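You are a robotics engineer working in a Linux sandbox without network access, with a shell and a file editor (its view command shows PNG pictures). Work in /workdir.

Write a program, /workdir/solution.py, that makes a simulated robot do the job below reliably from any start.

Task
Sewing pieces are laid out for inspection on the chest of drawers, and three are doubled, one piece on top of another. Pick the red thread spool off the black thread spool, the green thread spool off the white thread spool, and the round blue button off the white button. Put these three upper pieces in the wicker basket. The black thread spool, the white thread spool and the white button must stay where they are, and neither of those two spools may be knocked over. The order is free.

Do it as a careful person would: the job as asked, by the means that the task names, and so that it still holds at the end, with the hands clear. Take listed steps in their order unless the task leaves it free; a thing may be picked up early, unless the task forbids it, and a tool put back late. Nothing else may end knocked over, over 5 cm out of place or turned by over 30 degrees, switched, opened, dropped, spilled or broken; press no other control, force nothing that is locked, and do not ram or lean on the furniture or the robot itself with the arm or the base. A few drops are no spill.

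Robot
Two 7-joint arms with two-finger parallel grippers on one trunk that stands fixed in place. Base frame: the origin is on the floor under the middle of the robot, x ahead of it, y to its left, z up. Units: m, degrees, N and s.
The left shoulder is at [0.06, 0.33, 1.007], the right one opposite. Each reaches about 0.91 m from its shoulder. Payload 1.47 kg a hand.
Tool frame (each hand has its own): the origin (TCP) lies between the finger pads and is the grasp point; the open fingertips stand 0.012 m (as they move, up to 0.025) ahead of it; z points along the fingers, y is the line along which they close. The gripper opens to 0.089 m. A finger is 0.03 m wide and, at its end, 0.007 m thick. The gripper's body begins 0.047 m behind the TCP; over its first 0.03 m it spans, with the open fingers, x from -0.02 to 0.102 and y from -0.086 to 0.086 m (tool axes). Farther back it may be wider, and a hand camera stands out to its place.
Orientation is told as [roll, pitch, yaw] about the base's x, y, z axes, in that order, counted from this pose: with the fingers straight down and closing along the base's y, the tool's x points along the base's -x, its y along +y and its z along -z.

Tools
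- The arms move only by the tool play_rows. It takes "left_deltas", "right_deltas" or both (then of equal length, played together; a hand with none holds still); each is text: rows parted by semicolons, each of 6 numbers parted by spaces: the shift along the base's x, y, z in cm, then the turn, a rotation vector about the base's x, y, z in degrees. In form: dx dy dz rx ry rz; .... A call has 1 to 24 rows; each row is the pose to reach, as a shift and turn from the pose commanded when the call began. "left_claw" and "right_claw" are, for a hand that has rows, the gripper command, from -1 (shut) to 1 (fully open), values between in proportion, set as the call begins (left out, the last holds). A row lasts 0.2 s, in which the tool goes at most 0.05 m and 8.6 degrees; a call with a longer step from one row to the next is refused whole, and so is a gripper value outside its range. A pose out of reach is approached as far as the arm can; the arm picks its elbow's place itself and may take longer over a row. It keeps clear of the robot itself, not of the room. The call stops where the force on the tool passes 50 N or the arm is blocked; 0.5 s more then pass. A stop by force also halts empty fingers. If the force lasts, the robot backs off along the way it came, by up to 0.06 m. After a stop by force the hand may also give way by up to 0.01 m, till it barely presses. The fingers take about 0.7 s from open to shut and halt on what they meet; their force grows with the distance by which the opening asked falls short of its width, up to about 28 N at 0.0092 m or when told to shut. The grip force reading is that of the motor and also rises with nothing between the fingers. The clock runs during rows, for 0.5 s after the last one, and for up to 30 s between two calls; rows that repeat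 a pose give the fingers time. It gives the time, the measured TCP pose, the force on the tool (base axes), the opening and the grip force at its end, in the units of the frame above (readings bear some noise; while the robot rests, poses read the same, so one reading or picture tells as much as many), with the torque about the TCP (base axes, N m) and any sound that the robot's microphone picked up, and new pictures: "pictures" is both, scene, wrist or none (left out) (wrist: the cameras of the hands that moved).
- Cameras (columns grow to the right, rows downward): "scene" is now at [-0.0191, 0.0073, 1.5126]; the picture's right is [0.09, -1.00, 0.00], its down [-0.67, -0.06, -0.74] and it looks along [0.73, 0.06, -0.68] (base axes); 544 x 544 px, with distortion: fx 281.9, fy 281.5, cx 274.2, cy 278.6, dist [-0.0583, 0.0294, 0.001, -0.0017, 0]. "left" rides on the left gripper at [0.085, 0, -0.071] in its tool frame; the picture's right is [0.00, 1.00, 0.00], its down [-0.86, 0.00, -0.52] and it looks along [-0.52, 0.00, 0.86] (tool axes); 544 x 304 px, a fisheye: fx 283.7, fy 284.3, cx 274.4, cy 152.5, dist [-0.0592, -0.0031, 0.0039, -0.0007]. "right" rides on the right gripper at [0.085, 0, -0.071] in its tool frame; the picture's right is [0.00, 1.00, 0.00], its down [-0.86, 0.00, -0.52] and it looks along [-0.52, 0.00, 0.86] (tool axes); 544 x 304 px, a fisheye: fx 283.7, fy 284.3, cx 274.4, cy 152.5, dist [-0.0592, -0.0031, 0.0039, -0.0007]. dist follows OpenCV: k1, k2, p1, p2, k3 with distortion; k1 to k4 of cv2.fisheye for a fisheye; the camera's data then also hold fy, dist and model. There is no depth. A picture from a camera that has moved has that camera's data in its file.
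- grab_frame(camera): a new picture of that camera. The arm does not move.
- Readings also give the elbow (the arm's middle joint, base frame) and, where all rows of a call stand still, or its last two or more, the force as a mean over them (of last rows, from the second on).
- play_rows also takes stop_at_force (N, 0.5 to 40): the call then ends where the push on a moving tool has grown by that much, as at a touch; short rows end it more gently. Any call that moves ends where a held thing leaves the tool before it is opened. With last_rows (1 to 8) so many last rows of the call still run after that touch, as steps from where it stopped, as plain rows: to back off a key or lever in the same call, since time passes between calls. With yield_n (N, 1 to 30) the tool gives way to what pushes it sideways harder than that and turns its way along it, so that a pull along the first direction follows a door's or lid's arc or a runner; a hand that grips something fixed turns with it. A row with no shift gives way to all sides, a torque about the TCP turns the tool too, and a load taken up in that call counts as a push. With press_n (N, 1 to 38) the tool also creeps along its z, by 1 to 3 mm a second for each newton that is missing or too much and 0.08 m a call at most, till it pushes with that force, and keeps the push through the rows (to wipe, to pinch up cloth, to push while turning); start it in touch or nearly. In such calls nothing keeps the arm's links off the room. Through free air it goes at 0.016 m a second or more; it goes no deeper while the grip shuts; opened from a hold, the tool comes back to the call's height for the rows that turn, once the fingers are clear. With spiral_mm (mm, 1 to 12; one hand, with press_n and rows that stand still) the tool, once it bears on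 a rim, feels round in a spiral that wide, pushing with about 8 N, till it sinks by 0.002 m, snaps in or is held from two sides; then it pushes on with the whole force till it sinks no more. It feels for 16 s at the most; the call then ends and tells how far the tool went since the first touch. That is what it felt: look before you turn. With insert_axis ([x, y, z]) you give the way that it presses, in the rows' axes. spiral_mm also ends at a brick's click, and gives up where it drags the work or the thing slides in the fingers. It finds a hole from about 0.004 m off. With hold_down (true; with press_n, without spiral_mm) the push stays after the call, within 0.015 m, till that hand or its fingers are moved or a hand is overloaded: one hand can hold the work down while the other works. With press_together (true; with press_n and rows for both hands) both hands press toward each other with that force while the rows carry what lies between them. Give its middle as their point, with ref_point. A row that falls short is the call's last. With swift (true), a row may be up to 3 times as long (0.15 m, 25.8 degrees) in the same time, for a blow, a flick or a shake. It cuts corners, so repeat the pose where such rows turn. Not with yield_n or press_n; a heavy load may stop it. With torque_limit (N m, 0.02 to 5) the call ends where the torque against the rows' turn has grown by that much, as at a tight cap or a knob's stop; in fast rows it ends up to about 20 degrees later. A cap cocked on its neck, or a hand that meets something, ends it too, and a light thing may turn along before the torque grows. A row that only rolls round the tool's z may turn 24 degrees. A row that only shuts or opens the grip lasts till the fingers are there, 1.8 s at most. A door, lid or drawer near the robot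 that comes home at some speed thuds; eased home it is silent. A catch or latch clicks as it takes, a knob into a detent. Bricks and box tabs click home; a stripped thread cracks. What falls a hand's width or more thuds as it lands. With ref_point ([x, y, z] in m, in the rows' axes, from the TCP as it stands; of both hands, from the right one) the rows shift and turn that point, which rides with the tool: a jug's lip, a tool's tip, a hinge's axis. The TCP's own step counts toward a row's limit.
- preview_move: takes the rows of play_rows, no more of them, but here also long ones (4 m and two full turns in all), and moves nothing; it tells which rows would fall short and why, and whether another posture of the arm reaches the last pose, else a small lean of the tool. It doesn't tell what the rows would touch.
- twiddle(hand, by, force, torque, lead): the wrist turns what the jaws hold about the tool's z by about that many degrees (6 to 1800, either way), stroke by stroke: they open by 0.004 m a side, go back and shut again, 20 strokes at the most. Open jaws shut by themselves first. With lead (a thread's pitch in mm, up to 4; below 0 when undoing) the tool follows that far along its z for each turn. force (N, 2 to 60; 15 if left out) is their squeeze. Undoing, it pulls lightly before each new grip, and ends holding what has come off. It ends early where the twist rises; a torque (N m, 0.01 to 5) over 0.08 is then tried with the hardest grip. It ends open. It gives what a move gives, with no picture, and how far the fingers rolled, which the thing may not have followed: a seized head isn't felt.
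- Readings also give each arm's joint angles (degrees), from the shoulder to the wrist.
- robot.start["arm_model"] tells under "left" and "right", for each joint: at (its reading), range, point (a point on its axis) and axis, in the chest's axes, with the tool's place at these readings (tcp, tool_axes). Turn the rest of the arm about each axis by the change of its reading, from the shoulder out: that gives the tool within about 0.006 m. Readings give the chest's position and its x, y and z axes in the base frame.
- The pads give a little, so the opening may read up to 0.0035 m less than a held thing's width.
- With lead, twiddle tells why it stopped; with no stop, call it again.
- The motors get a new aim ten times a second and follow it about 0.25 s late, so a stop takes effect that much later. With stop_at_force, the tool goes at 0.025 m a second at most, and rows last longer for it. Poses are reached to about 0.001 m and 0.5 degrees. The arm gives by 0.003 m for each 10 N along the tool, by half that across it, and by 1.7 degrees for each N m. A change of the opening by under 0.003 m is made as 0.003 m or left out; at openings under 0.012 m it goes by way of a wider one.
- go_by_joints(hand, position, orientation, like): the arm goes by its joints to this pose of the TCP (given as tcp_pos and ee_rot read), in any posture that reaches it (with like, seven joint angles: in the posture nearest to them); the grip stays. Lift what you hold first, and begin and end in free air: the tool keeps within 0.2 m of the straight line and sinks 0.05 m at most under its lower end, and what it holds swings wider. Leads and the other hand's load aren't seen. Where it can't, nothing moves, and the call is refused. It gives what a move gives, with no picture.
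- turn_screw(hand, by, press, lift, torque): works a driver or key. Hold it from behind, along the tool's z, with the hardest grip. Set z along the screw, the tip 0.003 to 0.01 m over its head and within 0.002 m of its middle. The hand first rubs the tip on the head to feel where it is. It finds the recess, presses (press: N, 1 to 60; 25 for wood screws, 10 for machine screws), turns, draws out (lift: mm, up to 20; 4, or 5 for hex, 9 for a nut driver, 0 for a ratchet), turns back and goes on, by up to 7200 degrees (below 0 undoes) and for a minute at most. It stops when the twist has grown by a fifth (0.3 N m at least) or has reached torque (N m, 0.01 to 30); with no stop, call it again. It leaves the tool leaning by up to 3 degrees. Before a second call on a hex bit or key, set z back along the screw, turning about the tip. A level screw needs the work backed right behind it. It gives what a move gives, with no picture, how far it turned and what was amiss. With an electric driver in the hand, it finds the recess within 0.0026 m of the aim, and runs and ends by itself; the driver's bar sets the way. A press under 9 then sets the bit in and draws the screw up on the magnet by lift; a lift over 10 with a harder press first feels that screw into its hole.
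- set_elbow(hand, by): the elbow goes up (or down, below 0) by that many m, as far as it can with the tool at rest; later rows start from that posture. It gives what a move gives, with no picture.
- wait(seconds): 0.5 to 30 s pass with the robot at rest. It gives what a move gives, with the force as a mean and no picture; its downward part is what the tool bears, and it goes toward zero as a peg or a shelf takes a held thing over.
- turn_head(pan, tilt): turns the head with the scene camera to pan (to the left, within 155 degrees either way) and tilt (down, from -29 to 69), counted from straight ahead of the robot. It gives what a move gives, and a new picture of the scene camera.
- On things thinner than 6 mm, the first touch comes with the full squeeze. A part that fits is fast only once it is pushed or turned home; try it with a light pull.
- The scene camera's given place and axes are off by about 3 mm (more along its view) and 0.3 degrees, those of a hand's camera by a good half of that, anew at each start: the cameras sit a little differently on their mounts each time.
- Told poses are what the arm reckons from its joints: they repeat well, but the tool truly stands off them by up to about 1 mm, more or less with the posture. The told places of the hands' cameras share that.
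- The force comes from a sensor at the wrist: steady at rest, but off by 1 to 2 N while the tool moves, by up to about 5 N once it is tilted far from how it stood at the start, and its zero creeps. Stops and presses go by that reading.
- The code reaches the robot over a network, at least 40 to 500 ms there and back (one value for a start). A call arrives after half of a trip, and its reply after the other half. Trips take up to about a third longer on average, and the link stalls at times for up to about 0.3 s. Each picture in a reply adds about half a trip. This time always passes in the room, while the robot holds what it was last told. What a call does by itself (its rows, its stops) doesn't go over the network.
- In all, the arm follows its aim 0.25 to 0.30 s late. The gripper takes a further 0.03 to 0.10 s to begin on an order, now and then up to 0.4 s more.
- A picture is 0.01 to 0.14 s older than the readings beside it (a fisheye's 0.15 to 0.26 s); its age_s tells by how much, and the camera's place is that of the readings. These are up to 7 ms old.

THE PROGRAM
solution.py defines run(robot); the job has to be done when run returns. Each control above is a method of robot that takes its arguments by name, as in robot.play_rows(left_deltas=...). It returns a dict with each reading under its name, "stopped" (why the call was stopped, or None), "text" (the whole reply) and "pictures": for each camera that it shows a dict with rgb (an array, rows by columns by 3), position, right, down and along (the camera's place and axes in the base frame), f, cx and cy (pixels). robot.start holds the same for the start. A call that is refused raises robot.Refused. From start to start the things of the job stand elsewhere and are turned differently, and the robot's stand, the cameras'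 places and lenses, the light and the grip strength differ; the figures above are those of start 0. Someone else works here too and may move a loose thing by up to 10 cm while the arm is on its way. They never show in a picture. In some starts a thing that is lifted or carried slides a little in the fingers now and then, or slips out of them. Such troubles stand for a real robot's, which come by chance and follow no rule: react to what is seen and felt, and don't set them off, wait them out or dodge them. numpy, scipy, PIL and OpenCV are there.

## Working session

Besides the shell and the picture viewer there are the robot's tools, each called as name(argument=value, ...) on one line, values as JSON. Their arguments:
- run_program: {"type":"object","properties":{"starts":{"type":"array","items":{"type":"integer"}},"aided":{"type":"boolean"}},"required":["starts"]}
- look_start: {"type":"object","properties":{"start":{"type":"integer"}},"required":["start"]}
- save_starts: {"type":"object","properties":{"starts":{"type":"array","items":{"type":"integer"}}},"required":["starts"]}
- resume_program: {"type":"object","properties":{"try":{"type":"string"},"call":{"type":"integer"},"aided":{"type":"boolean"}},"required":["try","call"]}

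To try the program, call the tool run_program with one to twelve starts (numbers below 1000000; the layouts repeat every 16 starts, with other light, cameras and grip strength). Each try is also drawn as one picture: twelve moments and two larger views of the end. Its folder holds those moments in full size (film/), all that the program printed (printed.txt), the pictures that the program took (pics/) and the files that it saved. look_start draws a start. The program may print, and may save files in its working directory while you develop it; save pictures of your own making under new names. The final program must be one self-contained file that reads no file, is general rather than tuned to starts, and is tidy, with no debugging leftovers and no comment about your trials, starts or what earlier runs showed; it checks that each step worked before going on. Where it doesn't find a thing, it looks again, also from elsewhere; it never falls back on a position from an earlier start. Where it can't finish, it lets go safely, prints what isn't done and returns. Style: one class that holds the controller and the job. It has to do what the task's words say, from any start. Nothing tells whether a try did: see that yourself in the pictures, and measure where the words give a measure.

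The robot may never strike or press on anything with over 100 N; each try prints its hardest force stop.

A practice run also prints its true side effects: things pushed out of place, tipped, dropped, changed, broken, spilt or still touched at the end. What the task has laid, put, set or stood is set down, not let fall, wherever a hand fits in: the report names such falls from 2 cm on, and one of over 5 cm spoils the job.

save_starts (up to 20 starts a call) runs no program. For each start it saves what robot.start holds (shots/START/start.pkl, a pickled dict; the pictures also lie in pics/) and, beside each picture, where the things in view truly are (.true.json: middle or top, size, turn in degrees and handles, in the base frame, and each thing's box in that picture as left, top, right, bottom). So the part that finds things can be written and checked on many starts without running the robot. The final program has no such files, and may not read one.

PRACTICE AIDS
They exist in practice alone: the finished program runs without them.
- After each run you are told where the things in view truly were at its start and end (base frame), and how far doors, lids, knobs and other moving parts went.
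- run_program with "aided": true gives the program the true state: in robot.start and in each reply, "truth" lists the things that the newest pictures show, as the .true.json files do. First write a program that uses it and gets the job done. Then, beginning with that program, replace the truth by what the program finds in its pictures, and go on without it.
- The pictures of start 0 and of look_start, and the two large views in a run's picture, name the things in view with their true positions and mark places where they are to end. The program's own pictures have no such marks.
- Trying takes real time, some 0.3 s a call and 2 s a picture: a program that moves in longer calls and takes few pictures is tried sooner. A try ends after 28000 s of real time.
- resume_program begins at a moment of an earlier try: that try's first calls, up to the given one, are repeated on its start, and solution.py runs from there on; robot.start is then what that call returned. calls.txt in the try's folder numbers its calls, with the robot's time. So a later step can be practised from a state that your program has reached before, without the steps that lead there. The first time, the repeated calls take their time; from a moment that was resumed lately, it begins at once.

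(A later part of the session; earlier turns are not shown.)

View /workdir/runs/018_start32/film.png

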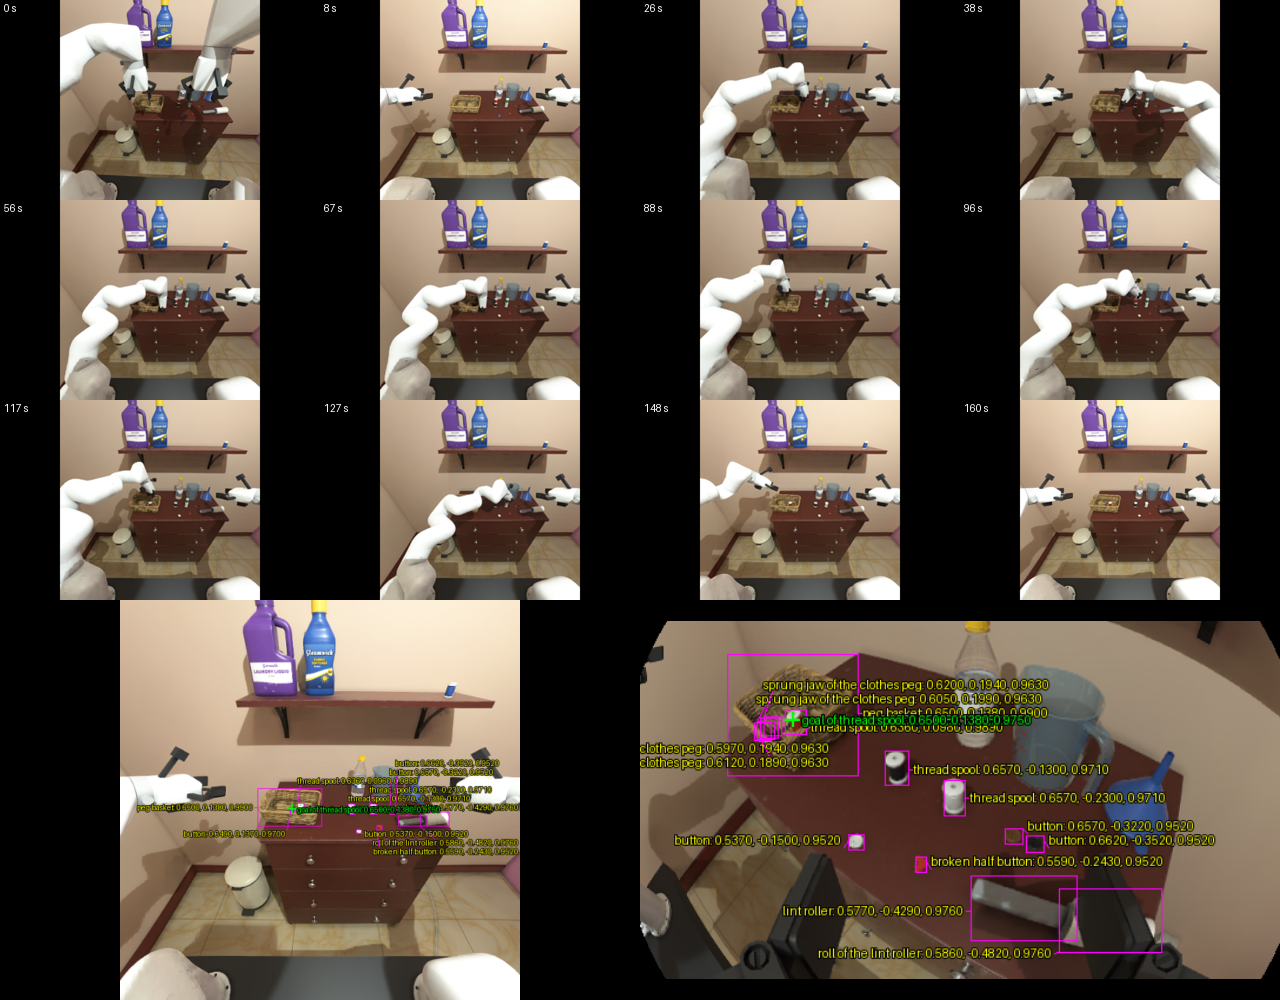

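```bash
cd /workdir/dev && wc -l job.py && sed -n 1,430p job.py
```

```text
852 job.py
"""Lifts the upper piece off three doubled sewing pieces and sets each down in the wicker basket.

A hand's pose is (x, y, z, heading, tilt): its fingers lean from straight down by `tilt` degrees
toward `heading`, they close level, and the hand's camera rides on the far, upper side.
The basket's pose is (x, y, turn). The upper pieces go by their colours.
"""
import itertools

import cv2
import numpy as np
from scipy.ndimage import binary_erosion
from scipy.optimize import minimize
from scipy.spatial.transform import Rotation

# The furniture and the things of the job (m).
TOP = 0.95
CHEST_X, CHEST_Y = (0.46, 0.94), (-0.60, 0.40)
SHELF_FRONT, SHELF_UNDERSIDE = 0.70, 1.385
SPOOL_RADIUS, SPOOL_HEIGHT = 0.014, 0.043
BUTTON_RADIUS, BUTTON_HEIGHT = 0.011, 0.0035
BASKET_RIM, BASKET_BASE = (0.130, 0.090), (0.110, 0.070)
RIM_LEVEL, PEG_LEVEL = TOP + 0.080, TOP + 0.018
UPPER = {"blue": "blue button", "red": "red thread spool", "green": "green thread spool"}
LOWER = {"blue": "white button", "red": "black thread spool", "green": "white thread spool"}

# The robot.
FULL_OPENING = 0.0888
FINGER_HALF_WIDTH = 0.015
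WRIST_LENGTH, WRIST_OFFSET, ARM_LENGTH = 0.247, 0.076, 0.640
FINGERS_DOWN = np.diag([-1.0, 1.0, -1.0])
PARK = {"left": (0.46, 0.33, 1.22, -35, 68), "right": (0.46, -0.37, 1.22, 32, 68)}
TRAVEL_LEVEL = RIM_LEVEL + 0.058

ROUNDS, ATTEMPTS = 16, 6


class SewingJob:
    def __init__(self, robot):
        self.robot = robot
        self.state = robot.start
        chest = np.array(robot.start["chest position"])
        self.shoulders = {hand: chest + robot.start["arm_model"][hand]["point"][0] for hand in PARK}
        self.cast = {}  # each camera's colour cast
        self.views = []  # the pictures taken since things were last touched
        self.basket = None
        self.clutter = None  # points on the other things that stand on the chest
        self.places = {}  # the middle of each upper piece that was found
        self.stored = set()  # the upper pieces that were seen in the basket
        self.uncovered = {}  # the upper face of each lower piece that was laid bare
        self.load = None  # the piece between the fingers
        self.missed = {colour: [] for colour in UPPER}  # the headings of grasps that came to nothing

    # ------------------------------------------------------------------ the job

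    def run(self):
        attempts = dict.fromkeys(UPPER, 0)
        self.unfold()
        for remaining in reversed(range(ROUNDS)):
            try:
                self.survey()
                waiting = [colour for colour in UPPER
                           if colour in self.places and colour not in self.stored and attempts[colour] < ATTEMPTS]
                if not (waiting and remaining):
                    break
                attempts[waiting[0]] += 1
                self.pick(waiting[0])
                self.put_in_basket()
            except (RuntimeError, self.robot.Refused) as setback:
                print(f"Setback: {setback}")
                self.recover()
        self.report()

    def report(self):
        faults = [f"the {UPPER[colour]} is not seen in the basket" for colour in UPPER if colour not in self.stored]
        faults += [f"the {LOWER[colour]} is not where it was" for colour, face in self.uncovered.items()
                   if self.is_bare(face)]
        print(f"Not done: {'; '.join(faults)}." if faults else "Done: all three upper pieces are in the basket.")

    def survey(self):
        """Finds the basket, the clutter and the pieces; looks from elsewhere for what it misses."""
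        self.move_hands(PARK, opening=dict.fromkeys(PARK, FULL_OPENING), pictures="both")
        overview = self.views[-3:]
        self.basket = self.find_basket(overview)
        if self.basket is None and not self.search(self.chest_viewpoints(), self.basket_shows):
            raise RuntimeError("the basket is not found")
        self.clutter = self.find_clutter(overview)
        self.places = {}
        if not self.pieces_show():
            self.search(self.basket_viewpoints() + self.chest_viewpoints(), self.pieces_show)
        dbg("survey", self.state["time"], self.basket.round(3), {k: v.round(4) for k, v in self.places.items()}, self.stored)

    def search(self, viewpoints, found):
        """Looks from one viewpoint after another till `found` says so, and parks the hands again."""
        success = False
        for hand, pose in viewpoints:
            self.move_hands({**PARK, hand: pose}, pictures="wrist")
            success = found()
            if success:
                break
        self.move_hands(PARK)
        return success

    def basket_viewpoints(self):
        over = [np.array([*self.basket[:2], RIM_LEVEL + 0.16, self.bearing("left", self.basket) + turn, 50])
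                for turn in (0, 35, -35)]
        poses = [self.shifted(pose, back=0.08) for pose in over]
        return [("left", pose) for pose in poses if self.room(pose, FULL_OPENING, self.obstacles()) > 0.02]

    @staticmethod
    def chest_viewpoints():
        return [("left", (0.60, 0.25, 1.20, -10, 55)), ("left", (0.52, 0.05, 1.20, -20, 45)),
                ("right", (0.52, -0.20, 1.20, 10, 45)), ("right", (0.60, -0.38, 1.20, 0, 55))]

    def basket_shows(self):
        self.basket = self.find_basket(self.views[-2:])
        return self.basket is not None

    def pieces_show(self):
        """Updates the places of the upper pieces; tells whether all are accounted for."""
        for colour in UPPER.keys() - self.places.keys():
            place = self.find_in_basket(colour)
            if place is not None:
                self.stored.add(colour)
            elif colour not in self.stored:
                place = self.find_on_chest(colour)
            if place is not None:
                self.places[colour] = place
        return len(self.stored | self.places.keys()) == len(UPPER)

    def pick(self, colour):
        """Goes over a piece, measures it from there, grips it and lifts it."""
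        piece = self.piece_at(colour, self.places[colour])
        hand, grasp = self.plan_grasp(piece)
        self.approach(hand, piece, grasp)
        if colour != "blue" and not piece["stacked"] and self.measure_lying(piece):
            before, (hand, grasp) = hand, self.plan_grasp(piece)
            if hand != before:
                self.move_hands(PARK)
            self.approach(hand, piece, grasp)
        grasp = self.aim(piece, grasp, 0.018)
        self.missed[colour].append(grasp[3])
        grasp = (self.grip_button if colour == "blue" else self.grip_spool)(hand, piece, grasp)
        self.lift(hand, piece, grasp)
        self.missed[colour] = []

    def approach(self, hand, piece, grasp):
        dbg("pick", piece["colour"], hand, grasp.round(3), piece["stacked"], piece["turn"])
        self.travel(hand, self.hover(hand, grasp), self.opening(piece, grasp))
        seen = self.find_basket(self.views[-2:])
        if seen is not None and self.basket_shift(seen) > 0.025:
            raise RuntimeError("the basket was moved")

    def grip_button(self, hand, piece, grasp):
        """Touches the chest astride the button, and closes the fingers at the right height as counted from there."""
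        opening = self.opening(piece, grasp)
        expected = TOP + self.finger_depth(grasp[4], opening)
        self.move(hand, self.at_level(grasp, expected + 0.012), step=0.02)
        if not self.touch_down(hand, self.at_level(grasp, expected - 0.005), 2.5):
            raise RuntimeError("the fingers did not reach the chest")
        error = self.pose(hand)[2] - expected
        dbg("touch", round(error, 4))
        if abs(error) > 0.002:
            raise RuntimeError("the fingers met something beside the button")
        grasp = self.shifted(grasp, up=error)
        for _ in range(ATTEMPTS):
            self.move(hand, grasp, opening={hand: opening})
            self.close_on(hand, piece, grasp)
            if abs(self.pose(hand)[2] - grasp[2]) < 0.0005:
                break
        return grasp

    def grip_spool(self, hand, piece, grasp):
        """Measures the spool once more from close by, and closes the fingers on it."""
        lying = piece["turn"] is not None
        self.move(hand, self.shifted(grasp, up=0.035 if lying else 0), step=0.02, pictures="wrist")
        grasp = self.aim(piece, grasp, 0.008)
        if not lying:
            self.move(hand, grasp, step=0.005)
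        elif self.touch_down(hand, grasp, 2.5, step=0.004) and self.pose(hand)[2] > grasp[2] + 0.004:
            raise RuntimeError(f"the fingers met something beside the {UPPER[piece['colour']]}")
        self.close_on(hand, piece, grasp)
        return grasp

    def close_on(self, hand, piece, grasp):
        width = self.width(piece, grasp)
        self.views = []
        self.grip(hand, width - 0.012)
        dbg("gripped", self.state[hand + "_gripper_width"], self.state[hand + "_contact_force"], (self.pose(hand) - grasp).round(4))
        if abs(self.state[hand + "_gripper_width"] - width) > 0.005:
            self.grip(hand, self.opening(piece, grasp))
            raise RuntimeError(f"the fingers did not close on the {UPPER[piece['colour']]}")

    def lift(self, hand, piece, grasp):
        """Lifts the gripped piece; checks that it is held and that the one under it stayed."""
        colour = piece["colour"]
        self.load = dict(piece, hand=hand, grasp=grasp, width=self.width(piece, grasp))
        del self.places[colour]
        if piece["stacked"]:
            self.uncovered.setdefault(colour, piece["middle"] - [0, 0, piece["height"] / 2])
        self.move(hand, self.shifted(grasp, up=0.015), step=0.005)
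        self.move(hand, self.hover(hand, grasp), step=0.025, pictures="wrist")
        self.check_load()
        if colour == "blue" and piece["stacked"] and self.is_bare(self.uncovered[colour]):
            raise RuntimeError("the white button came along")

    def put_in_basket(self):
        """Carries the load over the basket, lowers it till it touches and lets go."""
        load, hand, blocked = self.load, self.load["hand"], []
        for _ in range(ATTEMPTS):
            drop = self.plan_drop(hand, load, load["grasp"], blocked)[1]
            if drop is None:
                break
            over = self.at_level(drop, TRAVEL_LEVEL)
            self.travel(hand, over, load["width"])
            self.check_load()
            if not self.basket_is_in_place(hand, over):
                continue
            dbg("drop", drop.round(3), self.basket.round(3))
            self.views = []
            if not self.touch_down(hand, self.shifted(drop, up=0.012), 3.0, step=0.005):
                self.touch_down(hand, self.shifted(drop, up=-0.012), 1.5)
            dbg("set down", round(self.pose(hand)[2] - drop[2], 4))
            self.check_load()
            if self.pose(hand)[2] < drop[2] + 0.018:
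                self.let_go()
                self.move(hand, over, step=0.02, pictures="wrist")
                return
            blocked.append(drop[:2])
            self.move(hand, over, step=0.02)
        raise RuntimeError(f"no way into the basket is found for the {UPPER[load['colour']]}")

    def basket_is_in_place(self, hand, over):
        """Measures the basket again from over it, or else from farther back; tells whether it is where it was."""
        seen = self.find_basket(self.views[-2:])
        if seen is None:
            self.move_hands({**PARK, hand: self.shifted(np.array([*over[:4], 50]), back=0.06, up=0.04)}, pictures="wrist")
            self.basket = self.find_basket(self.views[-2:], otherwise=self.basket)
            return False
        if self.basket_shift(seen) > 0.014:
            dbg("basket moved", (seen - self.basket).round(3))
            self.basket = seen
            return False
        return True

    def is_loaded(self):
        return self.load is not None and self.state[self.load["hand"] + "_gripper_width"] > self.load["width"] - 0.007

    def check_load(self):
        if not self.is_loaded():
            raise RuntimeError(f"the {UPPER[self.load['colour']]} slipped out of the fingers")

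    def let_go(self):
        self.grip(self.load["hand"], self.load["width"] + 0.014)
        self.load = None

    def recover(self):
        """Brings the hands up clear of everything, and puts back what one of them still holds."""
        self.rise()
        if self.is_loaded():
            hand, grasp = self.load["hand"], self.load["grasp"]
            self.play({hand: self.hover(hand, grasp)}, step=0.03)
            self.play({hand: self.shifted(grasp, up=0.025)}, step=0.02)
            self.touch_down(hand, self.shifted(grasp, up=-0.002), 1.5)
            self.let_go()
            self.rise()
        self.load = None
        self.views = []

    def rise(self):
        for hand in PARK:
            pose = self.pose(hand)
            if pose[2] < TRAVEL_LEVEL - 0.005:
                self.play({hand: self.above(hand, pose)}, step=0.02)

    # ------------------------------------------------------------------ planning

    def piece_at(self, colour, place):
        """Describes the piece at this place as an upright cylinder; one that lies is later given a turn."""
        if colour == "blue":
            radius, height = BUTTON_RADIUS, BUTTON_HEIGHT
            stacked = np.hypot(*(place - self.uncovered.get(colour, place))[:2]) < BUTTON_RADIUS
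        else:
            radius, height, stacked = SPOOL_RADIUS, SPOOL_HEIGHT, place[2] > TOP + SPOOL_HEIGHT
        middle = np.array([*place[:2], TOP + height * (1.5 if stacked else 0.5)])
        return dict(colour=colour, middle=middle, radius=radius, height=height, stacked=stacked, turn=None)

    @staticmethod
    def circle(radius, count=16):
        angles = np.linspace(0, 2 * np.pi, count, endpoint=False)
        return radius * np.c_[np.cos(angles), np.sin(angles), np.zeros(count)]

    def rims(self, piece):
        """Points round the two ends of a piece."""
        points = np.vstack([self.circle(piece["radius"]) + [0, 0, end * piece["height"]] for end in (-0.5, 0.5)])
        if piece["turn"] is not None:
            points = Rotation.from_euler("yz", [90, piece["turn"]], degrees=True).apply(points)
        return piece["middle"] + points

    def width(self, piece, pose):
        """The piece's size along the line on which the fingers close."""
        end_to_end = piece["turn"] is not None and 45 < (pose[3] - piece["turn"]) % 180 < 135
        return piece["height"] if end_to_end else 2 * piece["radius"]

    def opening(self, piece, pose):
        return self.width(piece, pose) + (0.012 if piece["colour"] == "blue" else 0.022)

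    def grasp_pose(self, piece, heading, tilt):
        """The pose in which the closed pads hold the piece and nothing under it."""
        pose = np.array([*piece["middle"], heading, tilt])
        if piece["colour"] != "blue" and piece["turn"] is None:
            return self.shifted(pose, up=SPOOL_HEIGHT / 2 - 0.005)
        width, sin, cos = self.width(piece, pose), np.sin(np.radians(tilt)), np.cos(np.radians(tilt))
        if piece["turn"] is not None:
            pose[2] = TOP + 0.002 + self.finger_depth(tilt, width)
            return self.shifted(pose, back=(pose[2] - piece["middle"][2]) * sin / cos)
        # The fingertips' edge passes the button's middle at about the level of its underside.
        edge = piece["middle"][2] - BUTTON_HEIGHT / 2 + 0.0002
        lowest = TOP + (0.0004 if piece["stacked"] else -0.0002)
        to_corner = np.clip((edge - lowest) / sin, 0.006, FINGER_HALF_WIDTH)
        pose[2] = max(edge - to_corner * sin, lowest) + self.finger_depth(tilt, width)
        return self.shifted(pose, back=self.finger_reach(width) * sin - (FINGER_HALF_WIDTH - to_corner) * cos)

    def above(self, hand, pose):
        """The pose lifted to where it passes over the basket, and tilted further if the arm needs that."""
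        lifted = self.at_level(pose, TRAVEL_LEVEL)
        while self.spare_reach(hand, lifted) < 0.02 and lifted[4] < pose[4] + 20:
            lifted[4] += 2
        return lifted

    def hover(self, hand, grasp):
        """The pose from which the camera looks down on what is to be grasped."""
        return self.above(hand, self.shifted(grasp, back=0.03 if grasp[4] > 25 else 0))

    def plan_grasp(self, piece):
        """The hand and pose that take the piece with the most room and can also bring it into the basket."""
        obstacles = self.obstacles(without=piece)
        if piece["colour"] == "blue":
            tilts, liked, leeway = (2, 4, 6, 8, 12, 16, 20), 2, 4 if piece["stacked"] else 1
        else:
            tilts, liked, leeway = range(15, 56, 5), 35 if piece["turn"] is None else 20, 10
        best = np.inf, None, None
        for hand in PARK:
            bearing = self.bearing(hand, piece["middle"])
            turns = np.arange(-60, 61, 15) if piece["turn"] is None else (piece["turn"] - bearing) % 90 - [0, 90]
            options = []
            for turn, tilt in itertools.product(turns, tilts):
                grasp = self.grasp_pose(piece, bearing + turn, tilt)
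                way = grasp, self.hover(hand, grasp)
                spare = min(self.spare_reach(hand, pose) for pose in way)
                if spare > 0:
                    room = min(self.room(pose, self.opening(piece, grasp), obstacles) for pose in way)
                    again = sum(abs((grasp[3] - heading + 90) % 180 - 90) < 20 for heading in self.missed[piece["colour"]])
                    cost = self.crowding(room) + self.strain(spare, turn) + abs(tilt - liked) / leeway + 6 * again
                    options.append((cost, grasp))
            if options:
                cost, grasp = min(options, key=lambda option: option[0])
                cost += self.plan_drop(hand, piece, grasp)[0] + (2 if hand == "right" else 0)
                dbg("   ", hand, round(cost, 2), grasp.round(3))
                if cost < best[0]:
                    best = cost, hand, grasp
        if best[1] is None:
            raise RuntimeError(f"no hand can bring the {UPPER[piece['colour']]} to the basket")
        return best[1:]

    def plan_drop(self, hand, piece, grasp, blocked=()):
        """The cost and the pose of the best place to set the piece down in the basket."""
        obstacles, width = self.obstacles(without=piece), self.width(piece, grasp)
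        held = (self.rims(piece) - grasp[:3]) @ self.tool_axes(grasp)
        taken = [place[:2] for colour, place in self.places.items() if colour in self.stored] + list(blocked)
        upright = piece["colour"] != "blue" and piece["turn"] is None
        options = []
        for along, across in itertools.product((-0.06, -0.045, -0.025, 0, 0.025, 0.045, 0.06), (-0.03, 0, 0.03)):
            spot = self.from_basket(self.basket, np.array([along, across]))
            if any(np.hypot(*(spot - other)) < 0.035 for other in taken):
                continue
            if piece["colour"] == "blue":
                spot_cost = np.hypot(along, across) / 0.05
            else:
                near, middle = (np.hypot(*(point - self.shoulders[hand][:2])) for point in (spot, self.basket[:2]))
                spot_cost = abs(abs(along) - 0.05) / 0.04 + (0.06 + middle - near) / 0.08
            for turn, tilt in itertools.product((-30, -15, 0, 15, 30), range(10, 51, 5)):
                pose = np.array([0, 0, 0, self.bearing(hand, spot) + turn, tilt], float)
                hanging = held @ self.tool_axes(pose).T
                pose[:2] = spot - hanging.mean(axis=0)[:2]
                pose[2] = PEG_LEVEL + max(-hanging[:, 2].min(), self.finger_depth(tilt, width))
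                spare = self.spare_reach(hand, self.at_level(pose, TRAVEL_LEVEL))
                if spare > 0:
                    lean = (grasp[4] - tilt) / (12 if upright else 25)
                    options.append((spot_cost + self.strain(spare, turn) + lean ** 2, pose))
        best = np.inf, None
        for cost, pose in sorted(options, key=lambda option: option[0]):
            if cost >= best[0]:
                break
            cost += self.crowding(min(self.room(self.at_level(pose, level), width + 0.014, obstacles)
                                      for level in (pose[2], TRAVEL_LEVEL)))
            if cost < best[0]:
                best = cost, pose
        return best

    def plan_way(self, start, goal, opening):
        """A pose to go by, so that the hand has room and its load does not pass over a spool."""
        obstacles = self.obstacles()
        spools = [top for top in self.spool_tops() if self.load and not self.over_basket(top)
                  and np.hypot(*(top - self.load["middle"])[:2]) > SPOOL_RADIUS]
        options = []
        for share, back in [(1, 0), *itertools.product((0.25, 0.5), (0.03, 0.06, 0.09))]:
            via = start + share * (goal - start) - [back, 0, 0, 0, 0]
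            poses = np.vstack([np.linspace(start, via, 9), np.linspace(via, goal, 9)])
            room = min(self.room(pose, opening, obstacles) for pose in poses)
            aside = min([np.hypot(*(poses[:, :2] - top[:2]).T).min() for top in spools], default=1)
            cost = (max(0.015 - room, 0) / 0.003) ** 2 + (max(0.045 - aside, 0) / 0.01) ** 2 + back / 0.04
            if not back or via[0] > CHEST_X[0] + 0.08:
                options.append((cost, via))
        return min(options, key=lambda option: option[0])[1]

    @staticmethod
    def crowding(room):
        return (max(0.022 - room, 0) / 0.005) ** 2 if room > 0.003 else np.inf

    @staticmethod
    def strain(spare, turn):
        return (max(0.025 - spare, 0) / 0.015) ** 2 + (turn / 30) ** 2

    def spool_tops(self, without=None):
        tops = [place + [0, 0, SPOOL_HEIGHT / 2] for colour, place in self.places.items() if colour not in (without, "blue")]
        return tops + [face for colour, face in self.uncovered.items() if colour != "blue"]

    def obstacles(self, without=None):
        """Points on the basket's walls, the shelf, the clutter and the pieces, save one piece and what is under it."""
        things = [self.clutter]
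```

```bash
cd /workdir/dev && sed -n 430,900p job.py
```

```text
        things = [self.clutter]
        things += [self.circle(SPOOL_RADIUS + 0.002) + [*top[:2], level]
                   for top in self.spool_tops() for level in np.arange(top[2], TOP, -0.01)]
        if "blue" in self.uncovered:
            things.append(self.circle(BUTTON_RADIUS / 3) + self.uncovered["blue"])
        things = np.vstack(things)
        if without:
            own = without["radius"] + 0.008 if without["turn"] is None else without["height"] * 0.7
            things = things[np.hypot(*(things - without["middle"])[:, :2].T) > own]
        walls = [self.basket_outline(self.basket, share, inset) for share in np.linspace(0.1, 1, 10) for inset in (0, 0.012)]
        shelf = list(itertools.product((SHELF_FRONT, SHELF_FRONT + 0.04), np.arange(*CHEST_Y, 0.02), [SHELF_UNDERSIDE]))
        return np.vstack([things, *walls, shelf])

    def hand_boxes(self, opening):
        """One half of the hand as boxes (least and greatest corner) in its tool frame."""
        half, tip = opening / 2, self.finger_reach(opening)
        return np.array([
            [(-0.015, half, tip - 0.015), (0.015, half + 0.007, tip)],  # fingertip
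            [(-0.016, half, tip - 0.040), (0.016, half + 0.014, tip - 0.015)],  # finger
            [(-0.018, half, tip - 0.056), (0.018, half + 0.025, tip - 0.040)],  # knuckle
            [(-0.020, 0, tip - 0.066), (0.020, half + 0.040, tip - 0.056)],  # linkage
            [(-0.020, 0, tip - 0.100), (0.020, half + 0.052, tip - 0.066)],  # linkage
            [(-0.038, 0, -0.160), (0.038, 0.054, -0.062)],  # body
            [(-0.060, 0, -0.125), (-0.030, 0.020, -0.078)],  # box on its back
            [(0.030, 0, -0.125), (0.110, 0.020, -0.047)],  # camera
            [(-0.045, 0, -0.290), (0.045, 0.060, -0.150)],  # wrist
            [(-0.120, 0, -0.295), (0, 0.070, -0.200)],  # end of the forearm
            [(-0.015, 0, -0.035), (0.015, half, 0.020)],  # between the fingers
        ])

    def room(self, pose, opening, obstacles):
        """The least distance between the hand and the obstacles, up to a few centimetres."""
        boxes = self.hand_boxes(opening)
        local = (obstacles - pose[:3]) @ self.tool_axes(pose)
        local[:, 1] = np.abs(local[:, 1])
        local = local[np.all((local > boxes.min(axis=(0, 1)) - 0.03) & (local < boxes.max(axis=(0, 1)) + 0.03), axis=1)]
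        gaps = np.maximum(np.maximum(boxes[:, :1] - local, local - boxes[:, 1:]), 0)
        return np.sqrt((gaps ** 2).sum(axis=2).min(initial=0.03 ** 2))

    def spare_reach(self, hand, pose):
        along = self.tool_axes(pose)[:, 2]
        arm = pose[:3] - WRIST_LENGTH * along - self.shoulders[hand]
        across = np.sqrt(arm @ arm - (arm @ along) ** 2)
        return ARM_LENGTH - np.hypot(arm @ along, across - WRIST_OFFSET)

    def bearing(self, hand, point):
        x, y = point[:2] - self.shoulders[hand][:2]
        return np.degrees(np.arctan2(y, x))

    @staticmethod
    def finger_reach(opening):
        """How far the fingertips stand ahead of the TCP: they swing on 5 cm links."""
        return np.sqrt(0.05 ** 2 - (opening / 2 - 0.01) ** 2) - 0.0249

    def finger_depth(self, tilt, opening):
        """How far the fingers' lowest corner lies under the TCP."""
        tilt = np.radians(tilt)
        return self.finger_reach(opening) * np.cos(tilt) + FINGER_HALF_WIDTH * np.sin(tilt)

    @staticmethod
    def shifted(pose, back=0.0, up=0.0):
        heading = np.radians(pose[3])
        return pose + [-back * np.cos(heading), -back * np.sin(heading), up, 0, 0]

    @staticmethod
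    def at_level(pose, level):
        return np.array([*pose[:2], level, *pose[3:]])

    @staticmethod
    def tool_axes(pose):
        (cos, level), (sin, lean) = np.cos(np.radians(pose[3:])), np.sin(np.radians(pose[3:]))
        return np.array([[cos * level, sin, cos * lean], [sin * level, -cos, sin * lean], [lean, 0, -level]])

    # ------------------------------------------------------------------ pictures

    def develop(self, camera, reply):
        """Makes a view of a picture: log colour ratios, balanced by the chest's wood, and where the hands hide things."""
        view = dict(reply["pictures"][camera], camera=camera)
        logs = np.log(cv2.GaussianBlur(view["rgb"].astype(np.float32), (0, 0), 0.7) + 6)
        red, blue = logs[..., 0] - logs[..., 1], logs[..., 2] - logs[..., 1]
        if camera not in self.cast:
            grid = np.array(list(itertools.product(np.arange(*CHEST_X, 0.01), np.arange(*CHEST_Y, 0.01), [TOP])))
            reds, blues = self.sample(view, red, grid), self.sample(view, blue, grid)
            wood = (reds > 0.35) & (reds + blues > 0.15)
            self.cast[camera] = (np.median(reds[wood]) - 0.59, np.median(blues[wood]) + 0.24) if wood.sum() > 200 else (0, 0)
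        hidden = np.zeros(red.shape, np.uint8)
        for hand in PARK:
            boxes = self.hand_boxes(self.state[hand + "_gripper_width"])[:4 if hand == camera else -1]
            for box, side in itertools.product(boxes, (1, -1)):
                corners = np.array(list(itertools.product(*box.T))) * [1, side, 1]
                corners = self.state[hand + "_tcp_pos"] + corners @ self.measured_axes(hand).T
                if np.all((corners - view["position"]) @ view["along"] > 0.01):
                    cv2.fillConvexPoly(hidden, self.silhouette(view, corners), 1)
        return dict(view, logs=logs, red=red - self.cast[camera][0], blue=blue - self.cast[camera][1], hidden=hidden > 0)

    @staticmethod
    def lens(view):
        matrix = np.array([[view["f"], 0, view["cx"]], [0, view["fy"], view["cy"]], [0, 0, 1.0]])
        return matrix, np.array(view["dist"], float), np.array([view["right"], view["down"], view["along"]], float)

    def project(self, view, points):
        matrix, distortion, axes = self.lens(view)
        local = (np.reshape(points, (-1, 1, 3)) - view["position"]) @ axes.T
        local[..., 2] = np.maximum(local[..., 2], 1e-3)
        model = cv2.fisheye if view["model"] == "fisheye" else cv2
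        pixels = model.projectPoints(local, np.zeros(3), np.zeros(3), matrix, distortion)[0]
        return pixels.reshape(np.shape(points)[:-1] + (2,))

    def ray(self, view, pixel):
        matrix, distortion, axes = self.lens(view)
        model = cv2.fisheye if view["model"] == "fisheye" else cv2
        direction = np.append(model.undistortPoints(np.array([[pixel]], float), matrix, distortion), 1) @ axes
        return direction / np.linalg.norm(direction)

    @staticmethod
    def at_height(origin, direction, level):
        return origin + direction * (level - origin[2]) / min(direction[2], -1e-6)

    def sample(self, view, image, points):
        """What an image that belongs to a view shows at these points of the room; 0 outside the picture."""
        pixels = self.project(view, points).astype(np.float32).reshape(len(points), -1, 2)
        values = cv2.remap(image.astype(np.float32), pixels, None, cv2.INTER_LINEAR)
        return values.reshape(points.shape[:-1] + image.shape[2:])

    def silhouette(self, view, points):
        return cv2.convexHull(np.round(self.project(view, points)).astype(np.int32))

    @staticmethod
    def level_grid(centre, cells, cell):
        steps = np.arange(-cells, cells + 1) * cell
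        return centre + np.dstack([*np.meshgrid(steps, steps, indexing="ij"), np.zeros((len(steps),) * 2)])

    @staticmethod
    def mask(view, colour):
        red, blue = view["red"], view["blue"]
        if colour == "wood":
            return (red > 0.36) & (red < 0.85) & (red + blue > 0.12)
        if colour == "red":
            return red > 0.95
        if colour == "green":
            return (red < -0.12) & (blue < -0.25)
        return (blue - red > 0.25) & (blue > 0.12)

    # ------------------------------------------------------------------ finding the pieces

    def sightings(self, view, colour):
        """The patches of a colour in a view, as (camera position, direction, solid angle)."""
        mask = self.mask(view, colour).astype(np.uint8)
        mask = cv2.morphologyEx(mask, cv2.MORPH_CLOSE, np.ones((3, 3), np.uint8))
        _, _, stats, centres = cv2.connectedComponentsWithStats(mask)
        return [(np.array(view["position"]), self.ray(view, centre), area / view["f"] ** 2)
                for area, centre in zip(stats[1:, cv2.CC_STAT_AREA], centres[1:]) if area >= 8]

    @staticmethod
    def meeting_point(sightings):
        projectors = [np.eye(3) - np.outer(direction, direction) for _, direction, _ in sightings]
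        return np.linalg.solve(sum(projectors), sum(p @ s[0] for p, s in zip(projectors, sightings)))

    def find_on_chest(self, colour):
        """Where patches of the piece's colour and size in two or more views meet over the chest, or None."""
        if colour == "blue":
            levels, largest, wanted = (TOP - 0.004, TOP + 0.014), 650e-6, 170e-6
        else:
            levels, largest, wanted = (TOP + 0.008, TOP + 2 * SPOOL_HEIGHT), 1500e-6, 330e-6
        seen = [self.sightings(view, colour) for view in self.views]

        def match(point, sighting):
            origin, direction, angle = sighting
            distance = (point - origin) @ direction
            miss, area = np.linalg.norm(point - origin - distance * direction), angle * distance ** 2
            return (miss, area) if miss < 0.008 + 0.005 * distance and wanted / 4 < area < largest else None

        best = 0, None
        for first, second in itertools.combinations(seen, 2):
            for pair in itertools.product(first, second):
                if abs(pair[0][1] @ pair[1][1]) > np.cos(np.radians(12)):
                    continue
                point = self.meeting_point(pair)
                if not (self.over_chest(point) and all(match(point, sighting) for sighting in pair)):
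                    continue
                support = [sighting for view in seen for sighting in view if match(point, sighting)]
                misses, areas = np.array([match(point, sighting) for sighting in support]).T
                point = self.meeting_point(support)
                score = np.sum(1 - misses / 0.02)
                if levels[0] < point[2] < levels[1] and areas.max() > wanted and score > best[0]:
                    best = score, point
        return best[1]

    def find_in_basket(self, colour):
        """Where the largest patch of the piece's colour lies that is seen down through the basket's mouth, or None."""
        level, least = (PEG_LEVEL, 40e-6) if colour == "blue" else (PEG_LEVEL + 0.018, 120e-6)
        best = least, None
        for view in self.views:
            for origin, direction, angle in self.sightings(view, colour):
                place = self.at_height(origin, direction, level)
                area = angle * np.sum((place - origin) ** 2)
                if direction[2] < -0.55 and area > best[0] and self.over_basket(self.at_height(origin, direction, RIM_LEVEL)):
                    best = area, place
        return best[1]

    @staticmethod
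    def over_chest(point):
        return CHEST_X[0] < point[0] < CHEST_X[1] and CHEST_Y[0] < point[1] < CHEST_Y[1]

    def is_bare(self, face):
        """Whether a view shows the chest's wood where this face of a piece should be."""
        return any(self.sample(view, self.mask(view, "wood") & ~view["hidden"], face + self.circle(0.006)).mean() > 0.7
                   for view in self.views)

    def closest_view(self, point):
        return min(self.views[-2:][::-1], key=lambda view: np.linalg.norm(point - view["position"]))

    def aim(self, piece, grasp, span):
        """Measures the piece in a close view and returns the grasp moved onto it."""
        turn = piece["turn"]
        if not (self.measure_upright(piece, span) if turn is None else self.measure_lying(piece)):
            raise RuntimeError(f"the {UPPER[piece['colour']]} is not where it was seen")
        change = 0 if turn is None else (piece["turn"] - turn + 90) % 180 - 90
        if abs(change) > 20:
            raise RuntimeError(f"the {UPPER[piece['colour']]} has rolled")
        return self.grasp_pose(piece, grasp[3] + change, grasp[4])

    def measure_upright(self, piece, span):
        """Moves the piece's middle under the best level circle of its size nearby; tells whether there is one."""
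        cell, radius, face = 0.0005, piece["radius"], piece["middle"] + [0, 0, piece["height"] / 2]
        view, shifts, cells = self.closest_view(face), int(span / cell), int((span + radius + 0.003) / cell)
        grid = self.level_grid(face, cells, cell)
        logs, coloured = self.sample(view, view["logs"], grid), self.sample(view, self.mask(view, piece["colour"]), grid)

        def window(patch, offset):
            row, column = cells - shifts + np.round(offset[:2] / cell).astype(int)
            return patch[row:row + 2 * shifts + 1, column:column + 2 * shifts + 1]

        contrasts = [np.linalg.norm(window(logs, way * (radius - 0.001)) - window(logs, way * (radius + 0.001)), axis=2)
                     for way in self.circle(1, 48)]
        score = np.tanh(np.array(contrasts) / 0.6).mean(axis=0)
        if piece["colour"] == "blue":
            score *= np.mean([window(coloured, offset) for offset in self.circle(0.007)], axis=0) > 0.4
        piece["middle"] = piece["middle"] + [*(np.array(np.unravel_index(score.argmax(), score.shape)) - shifts) * cell, 0]
        dbg("    aim", self.state["time"], piece["middle"].round(4), round(float(score.max()), 2))
        return score.max() > 0.35

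    def measure_lying(self, piece):
        """Takes the middle and turn of a spool whose thread shows from above; tells whether it does."""
        cell, middle = 0.001, np.array([*piece["middle"][:2], TOP + SPOOL_RADIUS])
        view, grid = self.closest_view(middle), self.level_grid(middle, 40, cell)
        thread = (self.sample(view, self.mask(view, piece["colour"]), grid) > 0.5).astype(np.uint8)
        _, labels = cv2.connectedComponents(cv2.morphologyEx(thread, cv2.MORPH_CLOSE, np.ones((7, 7), np.uint8)))
        points = grid[labels == np.bincount(labels[labels > 0], minlength=2)[1:].argmax() + 1]
        dbg("    lying area", len(points))
        if len(points) * cell ** 2 < 450e-6:
            return False
        x, y = np.linalg.eigh(np.cov(points[:, :2].T))[1][:, 1]
        piece.update(middle=points.mean(axis=0), turn=np.degrees(np.arctan2(y, x)))
        dbg("    lying", piece["middle"].round(4), round(piece["turn"], 1))
        return True

    # ------------------------------------------------------------------ finding the basket and the clutter

    @staticmethod
    def from_basket(basket, local):
        cos, sin = np.cos(np.radians(basket[2])), np.sin(np.radians(basket[2]))
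        return basket[:2] + local @ np.array([[cos, sin], [-sin, cos]])

    def basket_outline(self, basket, share=1.0, inset=0.0):
        """Points round the basket's wall, at a share of its height."""
        half = np.array(BASKET_BASE) + share * np.subtract(BASKET_RIM, BASKET_BASE) - inset
        circle = self.circle(1, 96)[:, :2]
        local = half * circle / (circle ** 10).sum(axis=1, keepdims=True) ** 0.1
        return np.c_[self.from_basket(basket, local), np.full(len(local), TOP + share * (RIM_LEVEL - TOP))]

    def basket_shift(self, basket):
        """How far the ends of a basket in this pose lie from where they were."""
        turn = (basket[2] - self.basket[2] + 90) % 180 - 90
        return np.hypot(np.linalg.norm(basket[:2] - self.basket[:2]), np.radians(turn) * BASKET_RIM[0])

    def over_basket(self, point):
        mouth = self.basket_outline(self.basket, inset=0.010)[:, :2].astype(np.float32)
        return cv2.pointPolygonTest(mouth, (float(point[0]), float(point[1])), False) > 0

    def basket_mask(self, view, basket, margin=0.0):
        shell = [self.basket_outline(basket, share, inset - margin)[::2] for share, inset in ((0, 0), (0.92, 0), (1, 0.005))]
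        inside = np.zeros(view["red"].shape, np.uint8)
        return cv2.fillConvexPoly(inside, self.silhouette(view, np.vstack(shell)), 1) > 0

    @staticmethod
    def wicker(view):
        """+1 where a view shows rough, straw-coloured stuff, -1 where something else, 0 behind the hands."""
        light = view["logs"].mean(axis=2)
        rough = cv2.GaussianBlur(np.abs(light - cv2.GaussianBlur(light, (0, 0), 2.5)), (0, 0), 3) > 0.035
        straw = (cv2.GaussianBlur(view["blue"], (0, 0), 1.2) < -0.33) & (view["red"] > 0.05) & (view["red"] < 0.42)
        disc = cv2.getStructuringElement(cv2.MORPH_ELLIPSE, (9, 9))
        mask = cv2.morphologyEx((straw & rough).astype(np.uint8), cv2.MORPH_CLOSE, disc)
        return np.where(view["hidden"], 0, cv2.morphologyEx(mask, cv2.MORPH_OPEN, disc).astype(np.int8) * 2 - 1)

    def find_basket(self, views, otherwise=None):
        """The basket's pose whose silhouette covers the wicker in the views best, if it does so well."""
        maps = [self.wicker(view) for view in views]
        scales = [((view["position"][2] - RIM_LEVEL) / view["along"][2] / view["f"]) ** 2 for view in views]

        def covered(basket):
            """The wicker's and the other things' area within the silhouettes, in square metres."""
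            shown = [signs[self.basket_mask(view, basket)] for view, signs in zip(views, maps)]
            return np.dot(scales, [[np.count_nonzero(signs > 0), np.count_nonzero(signs < 0)] for signs in shown])

        def misfit(basket):
            return covered(basket) @ [-1, 1]

        seeds = [] if self.basket is None else [self.basket]
        for view, signs in zip(views, maps):
            _, _, stats, centres = cv2.connectedComponentsWithStats((signs > 0).astype(np.uint8))
            for centre in centres[1:][stats[1:, cv2.CC_STAT_AREA] > 800]:
                point = self.at_height(np.array(view["position"]), self.ray(view, centre), TOP + 0.05)
                if self.over_chest(point):
                    seeds += [np.array([*point[:2], turn]) for turn in range(0, 180, 30)]
        fits = [minimize(misfit, seed, method="Nelder-Mead", options=dict(
            initial_simplex=seed + np.vstack([np.zeros(3), np.diag([0.02, 0.02, 12])]), maxfev=90))
            for seed in sorted(seeds, key=misfit)[:3]]
        if not fits:
            return otherwise
        basket = min(fits, key=lambda fit: fit.fun).x
        wicker, other = covered(basket)
        dbg("    basket", basket.round(4), round(wicker, 4), round(other / (wicker + 1e-9), 3))
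        return basket if wicker > 0.011 and other < 0.3 * wicker else otherwise

    def find_clutter(self, views):
        """Points on the columns that rise from the chest as far as no view shows its wood through them."""
        axes = np.arange(*CHEST_X, 0.008), np.arange(*CHEST_Y, 0.008), TOP + np.arange(0.004, 0.23, 0.012)
        grid = np.stack(np.meshgrid(*axes, indexing="ij"), axis=-1)
        wood, other = 0, 0
        for view in views:
            shown = ~(view["hidden"] | self.basket_mask(view, self.basket, margin=0.01))
            wood = wood + (self.sample(view, self.mask(view, "wood") & shown, grid) > 0.5)
            other = other + (self.sample(view, ~self.mask(view, "wood") & shown, grid[:, :, 0]) > 0.5)
        bare = np.flatnonzero((wood[..., 0] >= 2).sum(axis=0) > 10)
        on_chest = np.isin(np.arange(len(axes[1])), np.arange(bare.min(initial=999) + 1, bare.max(initial=0)))
        solid = np.logical_and.accumulate(wood == 0, axis=2) & ((other >= 2) & on_chest)[..., None]
        solid[..., 0] &= solid[..., 1]
        return grid[solid & ~binary_erosion(solid)]

    # ------------------------------------------------------------------ moving

    def measured_axes(self, hand):
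        return Rotation.from_euler("xyz", self.state[hand + "_ee_rot"], degrees=True).as_matrix() @ FINGERS_DOWN

    def pose(self, hand):
        """The measured pose; the heading counts from the side through which the wrist can turn."""
        axes = self.measured_axes(hand)
        heading = np.arctan2(axes[0, 1], -axes[1, 1])
        tilt = np.arctan2(axes[0, 2] * np.cos(heading) + axes[1, 2] * np.sin(heading), -axes[2, 2])
        least = -240 if hand == "left" else -120
        return np.array([*self.state[hand + "_tcp_pos"], (np.degrees(heading) - least) % 360 + least, np.degrees(tilt)])

    def note(self, reply):
        self.state = reply
        self.views += [self.develop(camera, reply) for camera in reply["pictures"]]

    def play(self, goals, step=0.04, opening=None, pictures=None, touch=None):
        """Moves the hands straight to their goal poses; returns why they were stopped, or None."""
        while True:
            ways = {hand: np.array(goal) - self.pose(hand) for hand, goal in goals.items()}
            needed = int(np.ceil(max(max(np.linalg.norm(way[:3]) / step, np.linalg.norm(way[3:]) / 7, 1)
                                     for way in ways.values())))
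            count = min(needed, 22)
            arguments = {} if touch is None else {"stop_at_force": touch}
            for hand, way in ways.items():
                start, axes = self.pose(hand), self.measured_axes(hand)
                rows = []
                for share in np.arange(1, count + 1) / needed:
                    turn = Rotation.from_matrix(self.tool_axes(start + share * way) @ axes.T).as_rotvec(degrees=True)
                    rows.append(" ".join(f"{value:.3f}" for value in (*(100 * share * way[:3]), *turn)))
                arguments[hand + "_deltas"] = ";".join(rows + rows[-1:] * (2 if pictures else 1))
            for hand, width in (opening or {}).items():
                arguments[hand + "_claw"] = self.claw(width)
            if pictures and count == needed:
                arguments["pictures"] = pictures
            self.note(self.robot.play_rows(**arguments))
            stuck = all(np.linalg.norm(goals[hand][:3] - self.pose(hand)[:3]) > np.linalg.norm(way[:3]) - step
                        for hand, way in ways.items())
            if self.state["stopped"] or count == needed or stuck:
                return self.state["stopped"]

    def move_hands(self, goals, **options):
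        stopped = self.play(goals, **options)
        if stopped:
            raise RuntimeError(stopped)
        for hand, goal in goals.items():
            error = np.abs(self.pose(hand) - goal)
            if error[:3].max() > 0.004 or error[3:].max() > 3:
                raise RuntimeError(f"the {hand} hand did not get to where it was sent")

    def move(self, hand, goal, **options):
        self.move_hands({hand: goal}, **options)

    def travel(self, hand, goal, opening):
        """Takes one hand across the chest, and a picture with each hand when it is there."""
        step, opening_order = (0.03, None) if self.load else (0.04, {hand: opening})
        via = self.plan_way(self.pose(hand), goal, opening)
        if not np.allclose(via, goal):
            dbg("    via", via.round(3))
            self.move(hand, via, step=step, opening=opening_order)
        self.move_hands({**PARK, hand: goal}, step=step, opening=opening_order, pictures="wrist")

    def touch_down(self, hand, goal, force, step=0.0015):
        """Moves the hand gently toward a pose; tells whether it was stopped before."""
        return self.play({hand: goal}, step=step, touch=force) is not None

    @staticmethod
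    def claw(opening):
        return float(np.clip(2 * opening / FULL_OPENING - 1, -1, 1))

    def grip(self, hand, opening):
        rows = ";".join(["0 0 0 0 0 0"] * 4)
        self.note(self.robot.play_rows(**{hand + "_deltas": rows, hand + "_claw": self.claw(opening)}))

    def unfold(self):
        """Takes the hands apart, halfway round to their working posture, and turns the head to the chest."""
        self.play({"left": (0.38, 0.30, 1.24, -100, 0), "right": (0.38, -0.34, 1.24, 100, 0)})
        self.robot.turn_head(pan=0, tilt=38)


def run(robot):
    SewingJob(robot).run()
```

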